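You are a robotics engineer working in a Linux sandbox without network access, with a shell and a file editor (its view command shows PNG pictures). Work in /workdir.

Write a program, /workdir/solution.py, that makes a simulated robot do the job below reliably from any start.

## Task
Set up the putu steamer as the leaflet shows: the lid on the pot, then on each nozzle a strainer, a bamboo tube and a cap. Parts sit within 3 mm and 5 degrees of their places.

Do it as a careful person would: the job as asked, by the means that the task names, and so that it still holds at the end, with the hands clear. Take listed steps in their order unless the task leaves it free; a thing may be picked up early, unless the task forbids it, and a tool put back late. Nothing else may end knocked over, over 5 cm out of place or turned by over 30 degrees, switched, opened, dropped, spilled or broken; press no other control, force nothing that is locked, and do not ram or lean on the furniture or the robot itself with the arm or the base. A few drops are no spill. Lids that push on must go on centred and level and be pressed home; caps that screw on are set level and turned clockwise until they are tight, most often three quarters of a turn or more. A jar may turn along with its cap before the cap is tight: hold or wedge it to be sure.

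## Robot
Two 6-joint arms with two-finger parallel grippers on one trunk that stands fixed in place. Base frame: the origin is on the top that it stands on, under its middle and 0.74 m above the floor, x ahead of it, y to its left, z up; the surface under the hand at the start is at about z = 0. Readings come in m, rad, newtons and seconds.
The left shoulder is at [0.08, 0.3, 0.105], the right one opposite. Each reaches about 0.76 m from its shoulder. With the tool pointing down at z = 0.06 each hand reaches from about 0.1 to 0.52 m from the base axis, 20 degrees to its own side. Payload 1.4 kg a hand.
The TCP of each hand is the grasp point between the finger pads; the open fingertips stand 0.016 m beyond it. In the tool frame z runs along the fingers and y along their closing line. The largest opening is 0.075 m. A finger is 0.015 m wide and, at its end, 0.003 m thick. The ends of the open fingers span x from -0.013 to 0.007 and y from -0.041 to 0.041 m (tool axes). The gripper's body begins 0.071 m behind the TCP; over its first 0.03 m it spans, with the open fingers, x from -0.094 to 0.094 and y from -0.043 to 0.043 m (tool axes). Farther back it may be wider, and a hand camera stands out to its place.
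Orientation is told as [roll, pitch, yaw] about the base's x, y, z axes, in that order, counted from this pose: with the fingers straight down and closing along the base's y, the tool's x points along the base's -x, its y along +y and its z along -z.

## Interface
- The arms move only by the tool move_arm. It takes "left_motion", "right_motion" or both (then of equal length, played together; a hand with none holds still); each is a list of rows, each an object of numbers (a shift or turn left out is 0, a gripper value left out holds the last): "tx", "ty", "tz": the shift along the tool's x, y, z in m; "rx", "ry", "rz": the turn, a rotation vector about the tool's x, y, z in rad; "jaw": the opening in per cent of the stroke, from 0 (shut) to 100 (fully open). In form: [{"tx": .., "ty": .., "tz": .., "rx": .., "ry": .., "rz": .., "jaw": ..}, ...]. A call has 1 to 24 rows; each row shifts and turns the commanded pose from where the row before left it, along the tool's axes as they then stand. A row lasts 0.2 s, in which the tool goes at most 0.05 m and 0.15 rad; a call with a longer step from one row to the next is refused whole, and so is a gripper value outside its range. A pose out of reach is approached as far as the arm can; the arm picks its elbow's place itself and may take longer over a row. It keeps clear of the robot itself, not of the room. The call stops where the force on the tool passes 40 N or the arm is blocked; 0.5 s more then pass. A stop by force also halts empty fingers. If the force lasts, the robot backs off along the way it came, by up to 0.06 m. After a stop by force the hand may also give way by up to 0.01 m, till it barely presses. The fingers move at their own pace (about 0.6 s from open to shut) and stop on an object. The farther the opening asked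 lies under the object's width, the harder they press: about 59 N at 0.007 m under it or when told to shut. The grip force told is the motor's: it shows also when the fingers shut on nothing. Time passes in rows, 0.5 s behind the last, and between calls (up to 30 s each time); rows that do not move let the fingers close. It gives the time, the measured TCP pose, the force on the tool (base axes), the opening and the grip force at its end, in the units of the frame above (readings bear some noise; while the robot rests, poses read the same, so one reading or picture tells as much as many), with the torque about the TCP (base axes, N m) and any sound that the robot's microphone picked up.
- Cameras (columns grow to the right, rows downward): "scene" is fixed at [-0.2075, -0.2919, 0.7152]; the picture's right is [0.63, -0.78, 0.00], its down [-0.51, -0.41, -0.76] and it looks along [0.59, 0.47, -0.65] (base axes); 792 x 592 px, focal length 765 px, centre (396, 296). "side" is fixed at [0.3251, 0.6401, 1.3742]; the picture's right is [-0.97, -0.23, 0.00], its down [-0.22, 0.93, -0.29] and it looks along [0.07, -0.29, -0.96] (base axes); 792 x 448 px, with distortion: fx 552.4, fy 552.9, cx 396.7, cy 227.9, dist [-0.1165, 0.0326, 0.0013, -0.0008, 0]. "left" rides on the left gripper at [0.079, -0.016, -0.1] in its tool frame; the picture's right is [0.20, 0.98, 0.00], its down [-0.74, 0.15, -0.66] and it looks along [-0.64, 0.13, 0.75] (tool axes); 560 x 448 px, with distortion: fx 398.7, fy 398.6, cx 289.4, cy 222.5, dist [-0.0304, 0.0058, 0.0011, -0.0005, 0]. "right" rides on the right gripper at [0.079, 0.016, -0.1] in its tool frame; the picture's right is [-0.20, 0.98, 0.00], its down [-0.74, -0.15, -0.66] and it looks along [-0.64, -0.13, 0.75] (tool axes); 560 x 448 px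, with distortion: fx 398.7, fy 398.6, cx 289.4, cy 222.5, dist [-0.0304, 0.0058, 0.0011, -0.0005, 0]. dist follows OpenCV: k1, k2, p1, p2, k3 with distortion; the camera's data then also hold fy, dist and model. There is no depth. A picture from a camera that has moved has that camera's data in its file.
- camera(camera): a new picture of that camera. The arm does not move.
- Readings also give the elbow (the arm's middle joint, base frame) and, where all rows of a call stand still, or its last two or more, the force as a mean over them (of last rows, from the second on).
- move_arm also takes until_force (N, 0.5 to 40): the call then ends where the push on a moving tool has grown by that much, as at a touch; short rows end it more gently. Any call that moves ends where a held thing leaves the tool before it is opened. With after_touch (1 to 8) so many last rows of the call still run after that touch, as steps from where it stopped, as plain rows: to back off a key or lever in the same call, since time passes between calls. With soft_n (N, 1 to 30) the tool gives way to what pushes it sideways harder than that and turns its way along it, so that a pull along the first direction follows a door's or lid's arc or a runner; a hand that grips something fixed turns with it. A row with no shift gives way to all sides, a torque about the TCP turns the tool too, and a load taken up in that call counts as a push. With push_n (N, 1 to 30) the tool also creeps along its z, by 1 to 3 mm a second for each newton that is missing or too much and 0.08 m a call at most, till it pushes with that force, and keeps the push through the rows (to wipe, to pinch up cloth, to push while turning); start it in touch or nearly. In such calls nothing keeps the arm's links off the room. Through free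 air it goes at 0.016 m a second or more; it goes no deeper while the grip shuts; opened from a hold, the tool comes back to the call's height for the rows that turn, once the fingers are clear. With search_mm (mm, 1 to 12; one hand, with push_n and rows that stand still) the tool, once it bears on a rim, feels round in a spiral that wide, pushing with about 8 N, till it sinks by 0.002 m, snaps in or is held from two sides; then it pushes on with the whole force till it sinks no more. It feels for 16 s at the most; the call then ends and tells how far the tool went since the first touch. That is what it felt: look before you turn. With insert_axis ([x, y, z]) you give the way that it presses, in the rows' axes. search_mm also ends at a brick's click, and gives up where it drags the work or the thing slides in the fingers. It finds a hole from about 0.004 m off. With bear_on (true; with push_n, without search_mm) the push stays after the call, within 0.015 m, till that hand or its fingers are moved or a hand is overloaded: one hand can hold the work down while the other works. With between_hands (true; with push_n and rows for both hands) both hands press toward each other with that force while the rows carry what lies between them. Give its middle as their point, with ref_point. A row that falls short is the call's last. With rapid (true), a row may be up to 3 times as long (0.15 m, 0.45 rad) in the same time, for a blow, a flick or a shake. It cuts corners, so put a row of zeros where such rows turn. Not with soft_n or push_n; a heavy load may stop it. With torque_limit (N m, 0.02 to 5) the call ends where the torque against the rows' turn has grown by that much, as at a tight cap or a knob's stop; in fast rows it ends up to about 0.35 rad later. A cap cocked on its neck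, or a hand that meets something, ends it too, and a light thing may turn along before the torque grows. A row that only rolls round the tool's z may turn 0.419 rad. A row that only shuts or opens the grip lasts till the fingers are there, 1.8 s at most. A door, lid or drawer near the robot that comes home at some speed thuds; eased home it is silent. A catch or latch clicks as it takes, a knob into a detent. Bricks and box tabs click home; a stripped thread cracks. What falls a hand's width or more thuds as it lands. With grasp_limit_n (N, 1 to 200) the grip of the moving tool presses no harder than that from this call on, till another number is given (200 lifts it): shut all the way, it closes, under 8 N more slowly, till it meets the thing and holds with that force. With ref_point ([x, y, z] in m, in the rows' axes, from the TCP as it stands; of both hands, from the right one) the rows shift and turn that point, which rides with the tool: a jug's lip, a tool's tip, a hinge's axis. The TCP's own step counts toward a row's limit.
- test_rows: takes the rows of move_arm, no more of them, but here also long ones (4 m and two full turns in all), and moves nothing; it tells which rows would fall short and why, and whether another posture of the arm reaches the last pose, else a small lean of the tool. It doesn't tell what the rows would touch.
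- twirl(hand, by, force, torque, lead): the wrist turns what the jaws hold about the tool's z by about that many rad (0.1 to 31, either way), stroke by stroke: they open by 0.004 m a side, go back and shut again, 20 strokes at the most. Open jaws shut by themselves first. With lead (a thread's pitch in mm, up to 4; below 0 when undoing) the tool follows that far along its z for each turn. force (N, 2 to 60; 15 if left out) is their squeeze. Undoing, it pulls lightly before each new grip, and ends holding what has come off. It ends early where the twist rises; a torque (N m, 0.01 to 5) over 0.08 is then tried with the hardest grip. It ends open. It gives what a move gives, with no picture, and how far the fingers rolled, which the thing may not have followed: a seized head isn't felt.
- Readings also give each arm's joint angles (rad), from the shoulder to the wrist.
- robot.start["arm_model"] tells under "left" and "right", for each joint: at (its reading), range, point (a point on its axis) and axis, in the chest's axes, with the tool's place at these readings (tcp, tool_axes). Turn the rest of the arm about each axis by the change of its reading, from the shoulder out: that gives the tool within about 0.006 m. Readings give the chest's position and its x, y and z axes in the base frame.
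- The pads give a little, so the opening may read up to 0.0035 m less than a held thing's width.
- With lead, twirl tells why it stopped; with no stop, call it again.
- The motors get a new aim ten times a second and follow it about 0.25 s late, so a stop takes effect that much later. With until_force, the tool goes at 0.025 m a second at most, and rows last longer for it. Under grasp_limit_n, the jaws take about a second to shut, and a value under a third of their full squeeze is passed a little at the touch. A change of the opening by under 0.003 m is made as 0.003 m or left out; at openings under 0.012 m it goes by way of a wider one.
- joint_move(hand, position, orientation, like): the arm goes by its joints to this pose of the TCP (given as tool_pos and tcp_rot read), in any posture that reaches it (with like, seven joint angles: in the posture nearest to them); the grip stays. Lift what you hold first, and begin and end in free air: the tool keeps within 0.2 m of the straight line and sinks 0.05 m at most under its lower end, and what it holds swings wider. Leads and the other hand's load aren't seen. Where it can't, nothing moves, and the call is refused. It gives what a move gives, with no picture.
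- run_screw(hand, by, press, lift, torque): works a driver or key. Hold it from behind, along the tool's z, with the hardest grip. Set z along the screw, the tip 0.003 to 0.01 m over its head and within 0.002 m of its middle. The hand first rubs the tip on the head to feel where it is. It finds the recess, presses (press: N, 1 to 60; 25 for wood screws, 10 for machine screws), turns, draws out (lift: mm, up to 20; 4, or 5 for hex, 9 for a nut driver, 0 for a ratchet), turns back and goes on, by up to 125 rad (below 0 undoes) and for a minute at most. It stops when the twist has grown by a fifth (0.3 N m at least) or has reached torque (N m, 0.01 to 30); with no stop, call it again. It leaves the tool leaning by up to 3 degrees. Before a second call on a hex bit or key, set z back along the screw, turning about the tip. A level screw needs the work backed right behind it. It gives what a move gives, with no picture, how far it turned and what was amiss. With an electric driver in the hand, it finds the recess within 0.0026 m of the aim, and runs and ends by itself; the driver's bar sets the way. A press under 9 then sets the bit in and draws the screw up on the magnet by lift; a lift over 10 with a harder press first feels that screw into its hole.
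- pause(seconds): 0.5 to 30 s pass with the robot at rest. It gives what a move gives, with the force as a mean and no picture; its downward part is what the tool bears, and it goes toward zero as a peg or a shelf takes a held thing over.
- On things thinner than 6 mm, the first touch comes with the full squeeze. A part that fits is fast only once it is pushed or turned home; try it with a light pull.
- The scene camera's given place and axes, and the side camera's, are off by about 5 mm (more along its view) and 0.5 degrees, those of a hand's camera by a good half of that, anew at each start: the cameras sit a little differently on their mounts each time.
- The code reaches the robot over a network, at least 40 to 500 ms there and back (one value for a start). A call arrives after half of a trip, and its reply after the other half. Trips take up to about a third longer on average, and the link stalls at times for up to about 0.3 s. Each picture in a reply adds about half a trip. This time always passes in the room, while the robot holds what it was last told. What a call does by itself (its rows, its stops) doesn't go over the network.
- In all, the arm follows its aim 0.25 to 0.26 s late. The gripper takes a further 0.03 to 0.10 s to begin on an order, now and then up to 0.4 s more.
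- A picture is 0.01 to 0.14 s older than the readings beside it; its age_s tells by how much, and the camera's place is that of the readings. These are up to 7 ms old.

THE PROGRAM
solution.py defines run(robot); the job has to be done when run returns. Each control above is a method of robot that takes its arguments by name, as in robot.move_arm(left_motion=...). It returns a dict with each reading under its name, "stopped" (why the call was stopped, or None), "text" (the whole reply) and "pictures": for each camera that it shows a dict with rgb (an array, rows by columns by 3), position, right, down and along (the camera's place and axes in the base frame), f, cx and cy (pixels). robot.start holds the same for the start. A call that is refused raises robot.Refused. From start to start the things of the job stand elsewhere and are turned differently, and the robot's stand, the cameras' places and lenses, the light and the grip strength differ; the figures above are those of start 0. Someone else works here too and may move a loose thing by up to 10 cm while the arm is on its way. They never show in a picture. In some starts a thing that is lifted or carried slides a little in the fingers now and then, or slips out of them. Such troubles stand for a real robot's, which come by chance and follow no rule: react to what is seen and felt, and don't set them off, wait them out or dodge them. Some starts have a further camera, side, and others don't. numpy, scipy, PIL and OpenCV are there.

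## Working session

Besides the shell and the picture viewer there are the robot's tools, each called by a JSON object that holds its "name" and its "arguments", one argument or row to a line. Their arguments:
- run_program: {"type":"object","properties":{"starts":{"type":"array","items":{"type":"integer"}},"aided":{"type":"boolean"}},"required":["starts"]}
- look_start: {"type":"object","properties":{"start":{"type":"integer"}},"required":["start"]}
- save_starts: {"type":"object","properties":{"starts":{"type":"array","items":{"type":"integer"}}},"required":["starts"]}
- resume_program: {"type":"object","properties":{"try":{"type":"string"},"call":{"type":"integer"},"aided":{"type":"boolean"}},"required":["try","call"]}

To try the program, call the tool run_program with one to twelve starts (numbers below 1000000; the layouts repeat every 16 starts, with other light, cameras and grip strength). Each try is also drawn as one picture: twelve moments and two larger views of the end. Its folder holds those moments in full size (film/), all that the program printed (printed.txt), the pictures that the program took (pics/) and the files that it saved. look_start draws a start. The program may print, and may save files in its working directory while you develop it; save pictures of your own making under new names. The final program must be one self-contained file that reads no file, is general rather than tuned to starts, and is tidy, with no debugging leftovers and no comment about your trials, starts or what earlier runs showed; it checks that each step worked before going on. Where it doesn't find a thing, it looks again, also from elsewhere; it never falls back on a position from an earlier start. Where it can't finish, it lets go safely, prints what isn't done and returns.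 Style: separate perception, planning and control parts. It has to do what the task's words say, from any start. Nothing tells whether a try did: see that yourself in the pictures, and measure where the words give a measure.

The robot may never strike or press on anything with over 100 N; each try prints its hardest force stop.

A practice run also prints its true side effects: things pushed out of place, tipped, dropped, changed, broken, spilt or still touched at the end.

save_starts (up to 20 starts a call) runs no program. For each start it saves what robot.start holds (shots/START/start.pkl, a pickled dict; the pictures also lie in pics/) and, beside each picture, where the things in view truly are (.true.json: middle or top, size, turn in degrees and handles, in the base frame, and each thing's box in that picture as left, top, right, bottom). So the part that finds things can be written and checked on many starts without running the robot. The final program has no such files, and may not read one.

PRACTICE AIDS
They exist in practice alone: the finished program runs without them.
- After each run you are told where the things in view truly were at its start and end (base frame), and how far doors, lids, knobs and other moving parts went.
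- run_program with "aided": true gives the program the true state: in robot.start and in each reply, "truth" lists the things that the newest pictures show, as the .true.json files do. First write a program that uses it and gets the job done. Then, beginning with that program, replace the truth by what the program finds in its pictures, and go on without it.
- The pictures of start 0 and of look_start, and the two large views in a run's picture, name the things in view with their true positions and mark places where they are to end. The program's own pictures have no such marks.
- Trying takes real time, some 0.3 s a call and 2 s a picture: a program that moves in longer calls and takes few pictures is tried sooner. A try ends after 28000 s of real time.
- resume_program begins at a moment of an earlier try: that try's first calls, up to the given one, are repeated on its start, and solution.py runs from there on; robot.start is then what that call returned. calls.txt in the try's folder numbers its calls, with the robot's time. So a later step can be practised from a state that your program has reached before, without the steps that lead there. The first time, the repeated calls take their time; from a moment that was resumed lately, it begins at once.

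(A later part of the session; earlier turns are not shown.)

```bash
cd /workdir/dev; ls; wc -l src/*.py; cat build.sh; cat hook.py
```

```text
base.py
build.sh
cal.pkl
crop.py
e1.py
e2.py
e3.py
e4.py
e5.py
ed.py
fake.py
fing.pkl
g1.py
g2.py
g3.py
geo.py
h.py
hook.py
k0.py
lib.py
lid.pkl
rep.py
s1.py
s2.py
s3.py
s4.py
s5.py
s6.py
show1.py
src
src_v1
t1.py
t2.py
t3.py
t4.py
t5.py
t6.py
t7.py
t8.py
vl.py
   127 src/a_head.py
   191 src/b_parts.py
   135 src/c_arm.py
   244 src/d_track.py
   239 src/f_world.py
   304 src/g_view.py
    98 src/g_wsight.py
   349 src/h_plan.py
   122 src/i_hand.py
   423 src/j_job.py
  2232 total
#!/bin/bash
cd /workdir/dev
cat src/*.py > ../solution.py
[ "$1" = final ] || cat hook.py >> ../solution.py
[ "$1" = noside ] && sed -i "s/^_NOSIDE=False/_NOSIDE=True/" ../solution.py
python -c "import ast;ast.parse(open('../solution.py').read())"


# ---------------- development hook ----------------
import pickle as _pk, io as _io, time as _tm, traceback as _tb, os as _os
_CONST={n:globals()[n] for n in ('POT','LID','STRAINER','TUBE','CAP','LEAFLET')}
class _P(_pk.Pickler):
    def persistent_id(s,o):
        if isinstance(o,type) and globals().get(o.__name__) is o and o.__module__==World.__module__: return o.__name__
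        for n,v in _CONST.items():
            if o is v: return n
def _dumps(o):
    b=_io.BytesIO(); _P(b).dump(o); return b.getvalue()
_NOSIDE=False
_L={'f':None,'n':0,'t':0,'truth':[],'calls':0}
def _log(*a): print(*a,file=_L['f'],flush=True)
_NAME={'putu pot':POT,'nozzle lid':LID,'brass strainer':STRAINER,'bamboo tube':TUBE,'wooden cap':CAP}
def _v(x,k=1e3,n=1): return '['+' '.join(f'{a*k:.{n}f}' for a in np.ravel(x))+']'
class _R:
    def __init__(s,r):
        s.r=r; s.start=r.start; s.Refused=r.Refused
        if _NOSIDE: s.start=dict(r.start,pictures={k:v for k,v in r.start['pictures'].items() if k!='side'})
    def __getattr__(s,name):
        def f(**k):
            _L['calls']+=1; r=getattr(s.r,name)(**k)
            if 'time_s' in r: _L['t']=r['time_s']
            if name=='camera': _L['truth']=r.get('truth',[])
            _L['reply']=r
            return r
        return f
def _err(th):
    c=carry(th.frame(),th.part.middle); T=[t for t in _L['truth'] if _NAME.get(t['name']) is th.part]
    if not T: return ''
    t=min(T,key=lambda t:np.linalg.norm(c-t['centre'])); return _v(c-t['centre'],n=0)+(f"t{t['tilt']:.0f}" if t.get('tilt') else '')
_look=Sight.look
def _look2(s,name,reply=None):
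    if reply is None: reply=s.robot.camera(camera=name)
    else: _L['truth']=s.robot.start.get('truth',[])
    data=reply['pictures'][name]
    _L['n']+=1; _L['v']=[]; t0=_tm.process_time()
    open(f"looks/{_L['n']:03d}.pkl",'wb').write(_dumps(dict(name=name,data=data,world=s.world,palettes=s.palettes,truth=_L['truth'],merit=s.leaflet_merit,sight={k:v for k,v in s.__dict__.items() if k!='robot'})))
    old=list(s.world.things); r=_look(s,name,reply)
    _log(f"  #{_L['n']} {name} c{_L['calls']} {_tm.process_time()-t0:.1f}s",*[f'{a}{_err(th) if r.get(th)=="seen" else ""}' for th,a in _L['v']],*[f'NEW:{th.part.name[:3]}{_v(th.position,1,2)}{"L%.0f"%(lean_of(th.frame())/DEG) if lean_of(th.frame())>.05 else ""}{_err(th)}'' for th in s.world.things if th not in old],*[f'DEL:{th.part.name[:3]}{_v(th.position,1,2)}' for th in old if th not in s.world.things])
    return r
Sight.look=_look2
_follow=View.follow
def _follow2(s,th):
    s.last=None; s.world.belief.surprise=-1; r=_follow(s,th); f=s.last
    if f is not None and (r!='hidden' or s.arm and f.count>20) or r=='gone':
        _L['v'].append((th,f"{th.part.name[:3]}{'*' if isinstance(th.carrier,Arm) else ''}:{'' if r=='seen' else r.upper()}"+(f"{f.support:.2f}"+(f"s{f.spots}" if f.spots else '')+(f"x{s.world.belief.surprise:.0f}" if s.world.belief.surprise>15 else '') if f else '')))
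    return r
View.follow=_follow2
_call=Hand.call
def _call2(s,control,**k):
    r=_call(s,control,**k); a=s.arm; rows=k.get(a.side+'_motion',[]); rp=_L['reply']
    e='' if s.told is None else _v((a.model.tool(s.order(a.joints)-s.trim)-a.model.tool(s.told-s.trim))[:3,3])
    T=a.tool(); _log(f"    c{_L['calls']} {_L['t']:.0f}s {a.side[0]} {control[0]}{len(rows)} at{_v(T[:3,3],n=1)} t{np.degrees(np.arctan2(-T[2,0],-T[2,2])):.0f} err{e} F{_v(rp[a.side+'_wrist_force'],1,0)} gap{a.opening*1e3:.1f}",r or '')
    return r
Hand.call=_call2
_miss=Seat.miss
def _miss2(s,th):
    r=_miss(s,th)
    if not th.seat and np.linalg.norm(r[0])<.03: _log(f'      miss {_v((inverse(standing(s.frame()[:3,3]))@th.frame())[:3,3])} lean {r[2]/DEG:.1f}')
    return r
Seat.miss=_miss2
def _wrap(cls,name):
    f=getattr(cls,name)
    def g(s,*a,**k):
        _log(f"{name}",*[f'{x.part.name}{_v(x.position,1,3)}' for x in a if isinstance(x,Thing)],*[x.name for x in a if isinstance(x,Part)],*[f'seat{x.nozzle}' for x in a if isinstance(x,Seat)],*[f'spot{_v(x.place,1,2)}L{x.lean/DEG:.0f}' for x in a if isinstance(x,Spot)],f"(cpu {_tm.process_time()-_L['t0']:.0f})")
        return f(s,*a,**k)
    setattr(cls,name,g)
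for _n,_f in list(Job.__dict__.items()):
    if callable(_f) and _n not in ('__init__','placed','next_step','check','watch','do','grips','direct_plan','survey','switch_to','step','audit','undone','onward_plan','handy_places','carry_out','bring','let_go') and not isinstance(_f,staticmethod): _wrap(Job,_n)
_init=Trouble.__init__
def _init2(s,*a): _init(s,*a); _log('TROUBLE',*a)
Trouble.__init__=_init2
_run=run
def run(robot):
    _os.makedirs('looks',exist_ok=True); _L.update(f=open('log.txt','w'),n=0,calls=0,t0=_tm.process_time())
    try: _run(_R(robot))
    except BaseException: _log(_tb.format_exc()); raise
```

```bash
cd /workdir/dev; cat src/a_head.py src/b_parts.py src/c_arm.py
```

```text
"""Sets up a putu steamer: the lid on the pot, then a strainer, a tube and a cap on each nozzle.

Parts of this file: geometry, models of the parts and the arm, perception, planning, control, the job.
Lengths are in metres, angles in radians; a pose is a 4 x 4 matrix.
"""
import collections
import contextlib
import functools
import itertools

import cv2
import numpy as np
from scipy.sparse.csgraph import dijkstra
from scipy.spatial import ConvexHull
from scipy.spatial.distance import cdist
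from scipy.spatial.transform import Rotation

MM = 0.001
DEG = np.pi / 180


# ======================================================================================================
# Geometry
# ======================================================================================================

def skew(v):
    """Cross-product matrices of one or many vectors."""
    v = np.asarray(v, float)
    m = np.zeros(v.shape + (3,))
    m[..., 2, 1], m[..., 0, 2], m[..., 1, 0] = v[..., 0], v[..., 1], v[..., 2]
    return m - np.swapaxes(m, -1, -2)


def turn(vector):
    """Rotation matrices of one or many rotation vectors."""
    k = skew(vector)
    angle = np.linalg.norm(vector, axis=-1)[..., None, None] + 1e-12
    return np.eye(3) + np.sin(angle) / angle * k + (1 - np.cos(angle)) / angle ** 2 * (k @ k)


def turn_about(axis, angle):
    """Rotation matrices about a coordinate axis (0, 1 or 2) for one or many angles."""
    return turn(np.asarray(angle, float)[..., None] * np.eye(3)[axis])


def pose(position=(0, 0, 0), rotation=np.eye(3)):
    position, rotation = np.asarray(position, float), np.asarray(rotation, float)
    result = np.zeros(np.broadcast_shapes(position.shape[:-1], rotation.shape[:-2]) + (4, 4))
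    result[..., :3, :3], result[..., :3, 3], result[..., 3, 3] = rotation, position, 1
    return result


def inverse(frame):
    return np.linalg.inv(frame)


def carry(frame, points):
    """Points given in one or many frames, in the frames' parent."""
    origin = frame[..., :3, 3] if np.ndim(points) == 1 else frame[..., None, :3, 3]
    return np.asarray(points, float) @ np.swapaxes(frame[..., :3, :3], -1, -2) + origin


def nudge(step):
    """The poses of one or many steps [turn, shift]."""
    return pose(step[..., 3:], turn(step[..., :3]))


def step_between(first, second):
    """The step [turn, shift] that leads from one pose to another, in the axes of the first."""
    change = inverse(first) @ second
    return np.concatenate([Rotation.from_matrix(change[..., :3, :3]).as_rotvec(), change[..., :3, 3]], axis=-1)


def blend(first, second, shares):
    """Poses at these shares of the straight way from one pose to another."""
    return first @ nudge(np.asarray(shares, float)[..., None] * step_between(first, second))


def shifted(frame, offset):
    """A pose moved along its parent's axes."""
    return pose(offset) @ frame


def raised(frame, height):
    return shifted(frame, np.asarray(height, float)[..., None] * [0, 0, 1])


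def standing(position, yaw=0.0):
    return pose(position, turn_about(2, yaw))


def yaw_of(frame):
    return np.arctan2(frame[1, 0] - frame[0, 1], frame[0, 0] + frame[1, 1])


def lean_of(frame):
    return np.arccos(np.clip(frame[..., 2, 2], -1, 1))


def bearing(vector):
    return np.arctan2(vector[..., 1], vector[..., 0])


def unit(vector):
    return vector / (np.linalg.norm(vector, axis=-1, keepdims=True) + 1e-12)


def angle_between(first, second):
    return np.arccos(np.clip(unit(first) @ unit(second), -1, 1))


def aligning(first, second):
    """The shortest rotation that takes one direction to another."""
    return turn(unit(np.cross(first, second)) * angle_between(first, second))


def wrapped(angle):
    return (angle + np.pi) % (2 * np.pi) - np.pi


def circle(radius, count, start=0.0):
    angles = start + np.arange(count) * 2 * np.pi / count
    return np.c_[radius * np.cos(angles), radius * np.sin(angles), np.zeros(count)]


def flat_distance(first, second):
    return float(np.hypot(first[0] - second[0], first[1] - second[1]))


# ======================================================================================================
# Models of the parts
# ======================================================================================================

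class Solid:
    """The convex hull of some corners."""

    def __init__(self, corners):
        self.planes = np.unique(ConvexHull(corners).equations.round(7), axis=0)

    def distance(self, points):
        """A lower bound of the points' distances; negative inside."""
        return (points @ self.planes[:, :3].T + self.planes[:, 3]).max(axis=-1)

    def hides(self, points, eye, margin=0.0):
        """Which points lie behind the solid, grown by a margin, for an eye at this place."""
        outside = points @ self.planes[:, :3].T + self.planes[:, 3] - margin
        rate = (eye - points) @ self.planes[:, :3].T
        crossing = -outside / np.where(np.abs(rate) < 1e-12, 1e-12, rate)
        return np.where(rate < 0, crossing, 0).max(axis=1, initial=0) < np.where(rate < 0, 1, crossing).min(axis=1)


class Beads:
    """Spheres, as rows of x, y, z and radius."""

    def __init__(self, spheres):
        self.centres, self.radii = spheres[:, :3], spheres[:, 3]

    def distance(self, points):
        return (cdist(points.reshape(-1, 3), self.centres) - self.radii).min(axis=1).reshape(points.shape[:-1])

    def hides(self, points, eye, margin=0.0):
        ray, centres = points - eye, self.centres - eye
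        length = np.linalg.norm(ray, axis=1, keepdims=True)
        along = ray / length @ centres.T
        nearest = np.clip(along, 0, length)
        return ((centres ** 2).sum(axis=1) + nearest * (nearest - 2 * along) < (self.radii + margin) ** 2).any(axis=1)


class Wire:
    """Straight edges, each given by its two ends in mm."""

    spots = np.zeros((0, 3))

    def __init__(self, edges):
        self.edges = MM * np.array(edges, float)
        self.middle = self.edges.mean(axis=(0, 1))

    def outline(self, eye, spacing):
        points, tangents = [], []
        for first, last in self.edges:
            count = int(np.clip(np.linalg.norm(last - first) / spacing, 2, 40))
            points.append(first + (np.arange(count)[:, None] + 0.5) / count * (last - first))
            tangents.append(np.tile(unit(last - first), (count, 1)))
        return np.vstack(points), np.vstack(tangents)


class Handle:
    """A place to hold a part, in mm: the height that the fingers' ends reach, the part's width there, and how
    far the part may rise above them."""

    def __init__(self, height, width, rise):
        self.height, self.width, self.rise = MM * np.array([height, width, rise], float)


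class Part:
    """A kind of part, made of round bodies with upright axes; its origin is the middle of its foot.

    Measures are given in mm and degrees.
    bodies: (x, y, profile) with the profile's (radius, height) from the bottom up;
    rings: (x, y, radius, height) of the circles that show as edges;
    patch: the lower and upper height of the widest stretch that shows the part's colour;
    spots: the middles of small dark holes;
    support: the least share of the outline that a picture has to bear out;
    handle, waist: where it is held when it stands, and when it has fallen over;
    falls: the leans at which it stays when it has fallen over;
    hooks: (x, y, radius, height) of the tops behind which a fingertip can catch it.
    """

    def __init__(self, name, count, colour, bodies, rings, patch, spots=(), support=0.45, mass=0.0, handle=None,
                 waist=None, falls=(), hooks=()):
        self.name, self.count, self.colour, self.support, self.mass = name, count, colour, support, mass
        self.handle, self.waist, self.falls = handle, waist, DEG * np.array(falls, float)
        self.cones = MM * np.array([(x, y, *low, *high) for x, y, profile in bodies
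                                    for low, high in zip(profile, profile[1:]) if high[1] > low[1]], float)
        self.rings = MM * np.array(rings, float)
        self.patch = MM * np.array(patch, float)
        self.spots = MM * np.array(spots, float).reshape(-1, 3)
        self.hooks = MM * np.array(hooks, float).reshape(-1, 4)
        self.radius = self.cones[:, [2, 4]].max()
        self.height = self.cones[:, 5].max()
        self.middle = np.array([0, 0, self.height / 2])
        self.round = not self.cones[:, :2].any()

    def depth(self, frame):
        """How far the lowest point lies below the middle, at one or many poses."""
        radii, heights = self.cones[:, 2:].reshape(-1, 2).T
        lean = lean_of(frame)[..., None]
        return (radii * np.sin(lean) - (heights - self.middle[2]) * np.cos(lean)).max(axis=-1)

    def resting(self, place, rotation):
        """The poses in which the part, turned in these ways, rests on these places."""
        centred = pose(rotation=rotation) @ pose(-self.middle)
        return shifted(raised(centred, self.depth(centred)), place)

    def outline(self, eye, spacing):
        """Points and tangents of the edges that an eye at this place (in the part's frame) sees."""
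        points, tangents = [], []
        for x, y, radius, height in self.rings:
            around = circle(1.0, 2 * int(np.clip(np.pi * radius / spacing, 5, 70)))
            points.append([x, y, height] + radius * around)
            tangents.append(around @ skew([0, 0, -1]))
        for x, y, low_radius, low, high_radius, high in self.cones:
            slope = (high_radius - low_radius) / (high - low)
            reach = (low_radius + slope * (eye[2] - low)) / max(np.hypot(eye[0] - x, eye[1] - y), 1e-6)
            count = min(int((high - low) / spacing), 20)
            if abs(reach) >= 1 or count == 0:
                continue
            for side in (1, -1):
                out = circle(1.0, 1, np.arctan2(eye[1] - y, eye[0] - x) + side * np.arccos(reach))[0]
                along = slope * out + [0, 0, 1]
                rise = (np.arange(count) + 0.5) / count * (high - low)
                points.append([x, y, low] + low_radius * out + rise[:, None] * along)
                tangents.append(np.tile(unit(along), (count, 1)))
        points, tangents = np.vstack(points), np.vstack(tangents)
        seen = ~self.hides(points, eye, -0.2 * MM)
        return points[seen], tangents[seen]

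    def hides(self, points, eye, margin=0.0):
        """Which points lie behind the part, grown by a margin, for an eye at this place."""
        x, y, low_radius, low, high_radius, high = self.cones.T
        ray = eye - points
        rise = np.where(np.abs(ray[:, 2:]) < 1e-9, 1e-9, ray[:, 2:])
        ends = (low - max(margin, 0) - points[:, 2:]) / rise, (high + margin - points[:, 2:]) / rise
        first, last = np.clip(np.minimum(*ends), 0, 1), np.clip(np.maximum(*ends), 0, 1)
        slope = (high_radius - low_radius) / (high - low)
        radius, growth = low_radius + margin + slope * (points[:, 2:] - low), slope * rise
        dx, dy = points[:, :1] - x, points[:, 1:2] - y
        a = ray[:, :1] ** 2 + ray[:, 1:2] ** 2 - growth ** 2
        b = dx * ray[:, :1] + dy * ray[:, 1:2] - radius * growth
        c = dx ** 2 + dy ** 2 - radius ** 2
        nearest = np.clip(-b / np.maximum(a, 1e-12), first, last)
        inside = np.minimum.reduce([(a * s + 2 * b) * s + c for s in (first, nearest, last)]) < 0
        return (inside & (last > first)).any(axis=1)

    def distance(self, points):
        """A lower bound of the points' distances; negative inside."""
        x, y, low_radius, low, high_radius, high = self.cones.T
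        slope = (high_radius - low_radius) / (high - low)
        out, height = np.hypot(points[..., :1] - x, points[..., 1:2] - y), points[..., 2:]
        beside = np.maximum(out - np.maximum(low_radius, high_radius), 0)
        beyond = np.maximum(low - height, height - high)
        flank = (out - low_radius - slope * (height - low)) / np.hypot(1, slope)
        return np.maximum(flank, np.where(beyond > 0, np.hypot(beside, beyond), beyond)).min(axis=-1)

    def beads(self):
        """Spheres that cover the part where it may meet something."""
        size = min(self.radius, self.height) / 2
        levels = np.linspace(size, self.height - size, int(self.height / size) - 1)
        ring = circle(self.radius - size, int(2.5 * self.radius / size) + 3)
        return np.array([(x, y, level, 1.15 * size) for x, y, _ in ring for level in levels])


NOZZLES = circle(62.0, 3)[:, :2]
POT = Part("pot", 1, "grey", bodies=[(0, 0, [(100, 0), (100, 75)])], rings=[(0, 0, 100, 75), (0, 0, 98, 75)],
           patch=(75, 75), support=0.55)
LID = Part("lid", 1, "grey",
           bodies=[(0, 0, [(97, 0), (97, 8), (104, 8), (104, 11)]),
                   (0, 0, [(7.9, 11), (11.9, 19.5), (11.9, 34), (9, 37)])]
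           + [(x, y, [(17.4, 11), (17.4, 21), (15.4, 23), (4.9, 23), (4.9, 29), (3, 31.2)]) for x, y in NOZZLES],
           rings=[(0, 0, 104, 11), (0, 0, 104, 8), (0, 0, 7.9, 11), (0, 0, 9, 37)]
           + [(x, y, *ring) for x, y in NOZZLES for ring in ((17.4, 21), (15.4, 23), (2.3, 31.25))],
           patch=(10, 11), mass=0.45, handle=Handle(15, 24, 22), hooks=[(x, y, 4.9, 30) for x, y in NOZZLES])
STRAINER = Part("strainer", 3, "brass", bodies=[(0, 0, [(16, 0), (16, 11.5), (14.5, 13)])],
                rings=[(0, 0, 16, 0), (0, 0, 14, 0), (0, 0, 16, 11.5)], patch=(8, 13),
                spots=np.vstack([circle(0, 1), circle(5.5, 6), circle(11, 12)]) + [0, 0, 13.1], mass=0.06,
                handle=Handle(2.5, 32, 10.5), waist=Handle(6, 32, 26), falls=(90, 180), hooks=[(0, 0, 16, 12)])
TUBE = Part("tube", 3, "bamboo", bodies=[(0, 0, [(23, 0), (23, 80)])],
            rings=[(0, 0, 19.3, 0), (0, 0, 23, 0), (0, 0, 23.2, 39), (0, 0, 23.2, 41), (0, 0, 23, 80), (0, 0, 19.3, 80)],
            patch=(0, 80), mass=0.04, handle=Handle(46, 46, 34), waist=Handle(40, 46, 34), falls=(90,))
CAP = Part("cap", 3, "wood",
           bodies=[(0, 0, [(17.5, 0), (17.5, 8), (23.5, 8), (23.5, 12), (7, 16.5), (8, 20), (8, 28), (6, 30)])],
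           rings=[(0, 0, 17.5, 0), (0, 0, 23.5, 8), (0, 0, 23.5, 12), (0, 0, 8, 28), (0, 0, 6, 30)],
           patch=(8, 12), mass=0.02, handle=Handle(18.5, 16, 11.5), waist=Handle(10, 47, 32), falls=(134, 180))
PARTS = (LID, POT, TUBE, CAP, STRAINER)

LEAFLET_FACE = np.array([(-210, -96, 3), (210, -96, 3), (210, 51, 263), (-210, 51, 263)])
LEAFLET_EDGES = Wire(np.stack([LEAFLET_FACE, np.roll(LEAFLET_FACE, 1, axis=0)], axis=1))
LEAFLET = Solid(MM * np.vstack([LEAFLET_FACE, [(-210, 97, 0), (210, 97, 0)]]))


# ======================================================================================================
# Model of the arms
# ======================================================================================================

FULL_OPENING = 0.075
TOOL_DOWN = np.diag([-1.0, 1.0, -1.0])


def tool_rotation(heading, tilt):
    """The tool leaning from straight down towards a heading, with its closing line level."""
    return turn_about(2, heading) @ turn_about(1, -np.asarray(tilt, float)) @ TOOL_DOWN


def beads(first, last, count):
    """Spheres (x, y, z, radius) in a row from one to another, given in mm."""
    return MM * np.linspace(first, last, count)


FINGER_BEADS = np.vstack([  # x, outwards from the pad, z, radius
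    beads((5.5, 1.5, 14.5, 1.5), (-11.5, 1.5, 14.5, 1.5), 3),
    beads((5, 2.5, 6, 2.5), (-14, 2.5, 6, 2.5), 3),
    beads((4, 3.5, -4, 3.5), (-17, 3.5, -4, 3.5), 3),
    beads((2, 5, -15, 5), (-22, 5, -15, 5), 3),
    beads((0, 8, -27, 7.5), (-32, 8, -27, 7.5), 3),
    beads((-2, 11, -40, 10), (-50, 11, -40, 10), 4),
    beads((-5, 14, -55, 13), (-73, 14, -55, 13), 4)])
FINGER_CORNERS = MM * np.array([(7, 0, 16), (7, 3, 16), (-11, 0, 16), (-11, 3, 16), (7, 2, -60), (7, 23, -50),
                                (7, 24, -62), (-66, 2, -60), (-66, 24, -60)])
FINGER_EDGES = np.array([  # the outline of the open left hand's fingers for its own camera, in mm
    [(8.9, -39.5, 8.3), (9.8, -43.0, -14.8)], [(10.0, -44.6, -19.8), (11.4, -55.5, -48.8)],
    [(-12.1, -36.7, 4.6), (-48.4, -38.3, -46.6)], [(8.8, -36.8, 11.1), (8.8, -38.8, 11.1)],
    [(5.7, -36.3, 11.2), (-7.3, -36.8, 10.8)], [(5.9, 41.7, 8.9), (6.5, 45.2, -14.1)],
    [(6.6, 47.7, -19.1), (7.1, 59.0, -48.0)], [(-14.9, 37.6, 5.2), (-44.0, 37.5, -35.8)],
    [(5.8, 39.1, 15.9), (5.7, 41.1, 16.0)]])
PALM = Solid(MM * np.array(list(itertools.product((-94, 10), (-60, 60), (-66, -90)))))
MOTOR_BEADS = np.vstack([beads((x, -32, -77, 18), (x, 32, -77, 18), 3) for x in (-8, -44, -79)]
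                        + [beads((-44, 0, -110, 36), (-44, 0, -166, 36), 3)])
STAND_BEADS = np.vstack([beads((0, 0, 15, 55), (0, 0, 60, 50), 2), beads((-10, 0, 100, 30), (-153, 5, 540, 30), 13),
                         beads((-155, 5, 590, 35), (-158, 5, 680, 45), 3),
                         beads((-112, -20, 655, 62), (-112, 60, 655, 62), 2)]
                        + [beads((x, y - 85, -12, 24), (x, y + 85, -12, 24), 7) for x in (45, 75) for y in (300, -300)])


class ArmModel:
    """Kinematics and outline of one arm. Joint angles are the six that move, from the shoulder on."""

    LOW = np.array([-2.583, -1.536, 0.035, -1.536, 0.035, -2.059])
    HIGH = np.array([3.019, 2.059, 3.054, 1.536, 3.107, 2.059])
    STRAIGHT = np.array([0, 0, 0, 0, np.pi / 2, 0])
    UPPER_ARM, FOREARM, ELBOW_BEND = 0.264, np.hypot(0.06, 0.245), np.arctan2(0.06, 0.245)
    PIVOTS = np.array([(0, 0, 0), (0.02, 0, 0), (0.02, 0, 0.264), (-0.04, 0, 0.509), (-0.04, 0, 0.583),
                       (-0.04, 0, 0.583)])
    WRIST_TO_TOOL = np.array([0.044, 0, 0.1663])
    MASSES = (0, 1.3, 0.9, 0.45, 0.35, 0.55)
    CENTRES = ((0, 0, 0), (0.02, 0, 0.13), (-0.03, 0, 0.385), (-0.04, 0, 0.56), (-0.04, 0, 0.59), (-0.035, 0, 0.66))

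    def __init__(self, side):
        self.side, self.sign = side, 1 if side == "left" else -1
        self.origin = np.array([0.06, 0.3 * self.sign, 0.105])
        self.axes = np.array([(0, 0, -self.sign), (0, 1, 0), (0, 1, 0), (0, 1, 0), (-self.sign, 0, 0),
                              (0, 0, -self.sign)], float)
        camera = (87, -16 * self.sign, -110)
        self.hand_beads = np.vstack([MOTOR_BEADS, beads((0, -5 * self.sign, -110, 7), (*camera, 7), 5)[:-1],
                                     beads((*camera, 14), (*camera, 14), 1)])
        self.link_beads = [beads((0, 0, -85, 42), (15, 0, 0, 45), 3),
                           beads((20, 0, 55, 36), (20, 0, 210, 36), 4),
                           np.vstack([beads((20, 0, 264, 50), (-35, 0, 310, 46), 2),
                                      beads((-40, 0, 365, 33), (-40, 0, 465, 33), 3)]),
                           beads((-40, 0, 509, 42), (-100, 0, 580, 42), 3)]

    def links(self, joints):
        """How each of the six links has moved from where it is in the straight, upright arm."""
        turns = turn((np.asarray(joints) - self.STRAIGHT)[..., None] * self.axes)
        moves = pose(self.PIVOTS - np.einsum("...jab,jb->...ja", turns, self.PIVOTS), turns)
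        frames = [pose(self.origin)]
        for joint in range(6):
            frames.append(frames[-1] @ moves[..., joint, :, :])
        return frames[1:]

    def tool(self, joints):
        return self.links(joints)[5] @ pose(self.PIVOTS[5] + self.WRIST_TO_TOOL)

    def solve(self, tool):
        """Joint angles for one or many tool poses, with the elbow up; NaN where out of reach."""
        wrist = carry(tool, -self.WRIST_TO_TOOL) - self.origin
        swing = np.arctan2(wrist[..., 1], wrist[..., 0])
        local = turn_about(2, -swing) @ tool[..., :3, :3]
        yaw = np.arcsin(np.clip(local[..., 1, 2], -1, 1))
        pitch = np.arctan2(local[..., 0, 2], local[..., 2, 2]) % (2 * np.pi)
        out = np.hypot(wrist[..., 0], wrist[..., 1]) - 0.02 - 0.074 * np.sin(pitch)
        up = wrist[..., 2] - 0.074 * np.cos(pitch)
        cosine = (out ** 2 + up ** 2 - self.UPPER_ARM ** 2 - self.FOREARM ** 2) / (2 * self.UPPER_ARM * self.FOREARM)
        bend = np.arccos(np.where(np.abs(cosine) <= 1, cosine, np.nan))
        shoulder = np.arctan2(out, up) - np.arctan2(self.FOREARM * np.sin(bend),
                                                    self.UPPER_ARM + self.FOREARM * np.cos(bend))
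        elbow = bend + self.ELBOW_BEND
        rest = turn_about(0, yaw) @ turn_about(1, -pitch) @ local
        return np.stack([-self.sign * swing, shoulder, elbow, pitch - shoulder - elbow, np.pi / 2 + self.sign * yaw,
                         -self.sign * np.arctan2(rest[..., 1, 0], rest[..., 0, 0])], axis=-1)

    def leeway(self, joints):
        """How far the joints are from their stops and from postures in which the arm steers badly."""
        low = np.maximum(self.LOW, [-2.3, -0.9, self.ELBOW_BEND + 0.1, -9, 0.4, -9])
        high = np.minimum(self.HIGH, [2.3, 9, 2.95, 9, np.pi - 0.4, 9])
        wrist = carry(self.links(joints)[4], self.PIVOTS[4]) - self.origin
        swing = -self.sign * joints[..., 0]
        out = wrist[..., 0] * np.cos(swing) + wrist[..., 1] * np.sin(swing)
        return np.nan_to_num(np.minimum(np.minimum(joints - low, high - joints).min(axis=-1), 5 * (out - 0.08)), nan=-1)

    def torques(self, joints, load):
        """The joints' torques from the arm's weight and a mass at the tool."""
        frames = self.links(joints)
        mass, moment, torques = load, load * carry(frames[5], self.PIVOTS[5] + self.WRIST_TO_TOOL), []
        for joint in range(5, -1, -1):
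            frame = frames[joint]
            mass, moment = mass + self.MASSES[joint], moment + self.MASSES[joint] * carry(frame, self.CENTRES[joint])
            twist = np.cross(moment - mass * carry(frame, self.PIVOTS[joint]), [0, 0, -9.81])
            torques.insert(0, (twist * (frame[..., :3, :3] @ self.axes[joint])).sum(axis=-1))
        return np.stack(torques, axis=-1)

    def finger_beads(self, opening):
        return np.vstack([(FINGER_BEADS + [0, opening / 2, 0, 0]) * [1, side, 1, 1] for side in (1, -1)])

    def fingers(self, opening):
        return [Solid((FINGER_CORNERS + [0, opening / 2, 0]) * [1, side, 1]) for side in (1, -1)]

    def outline(self, joints, opening):
        """Spheres that cover the fingers, the rest of the hand and the links: centres and radii."""
        frames = self.links(joints)
        groups = [(self.tool(joints), np.vstack([self.finger_beads(opening), self.hand_beads]))]
        groups += list(zip(frames, self.link_beads))
        return (np.concatenate([carry(frame, spheres[:, :3]) for frame, spheres in groups], axis=-2),
                np.concatenate([spheres[:, 3] for _, spheres in groups]))
```

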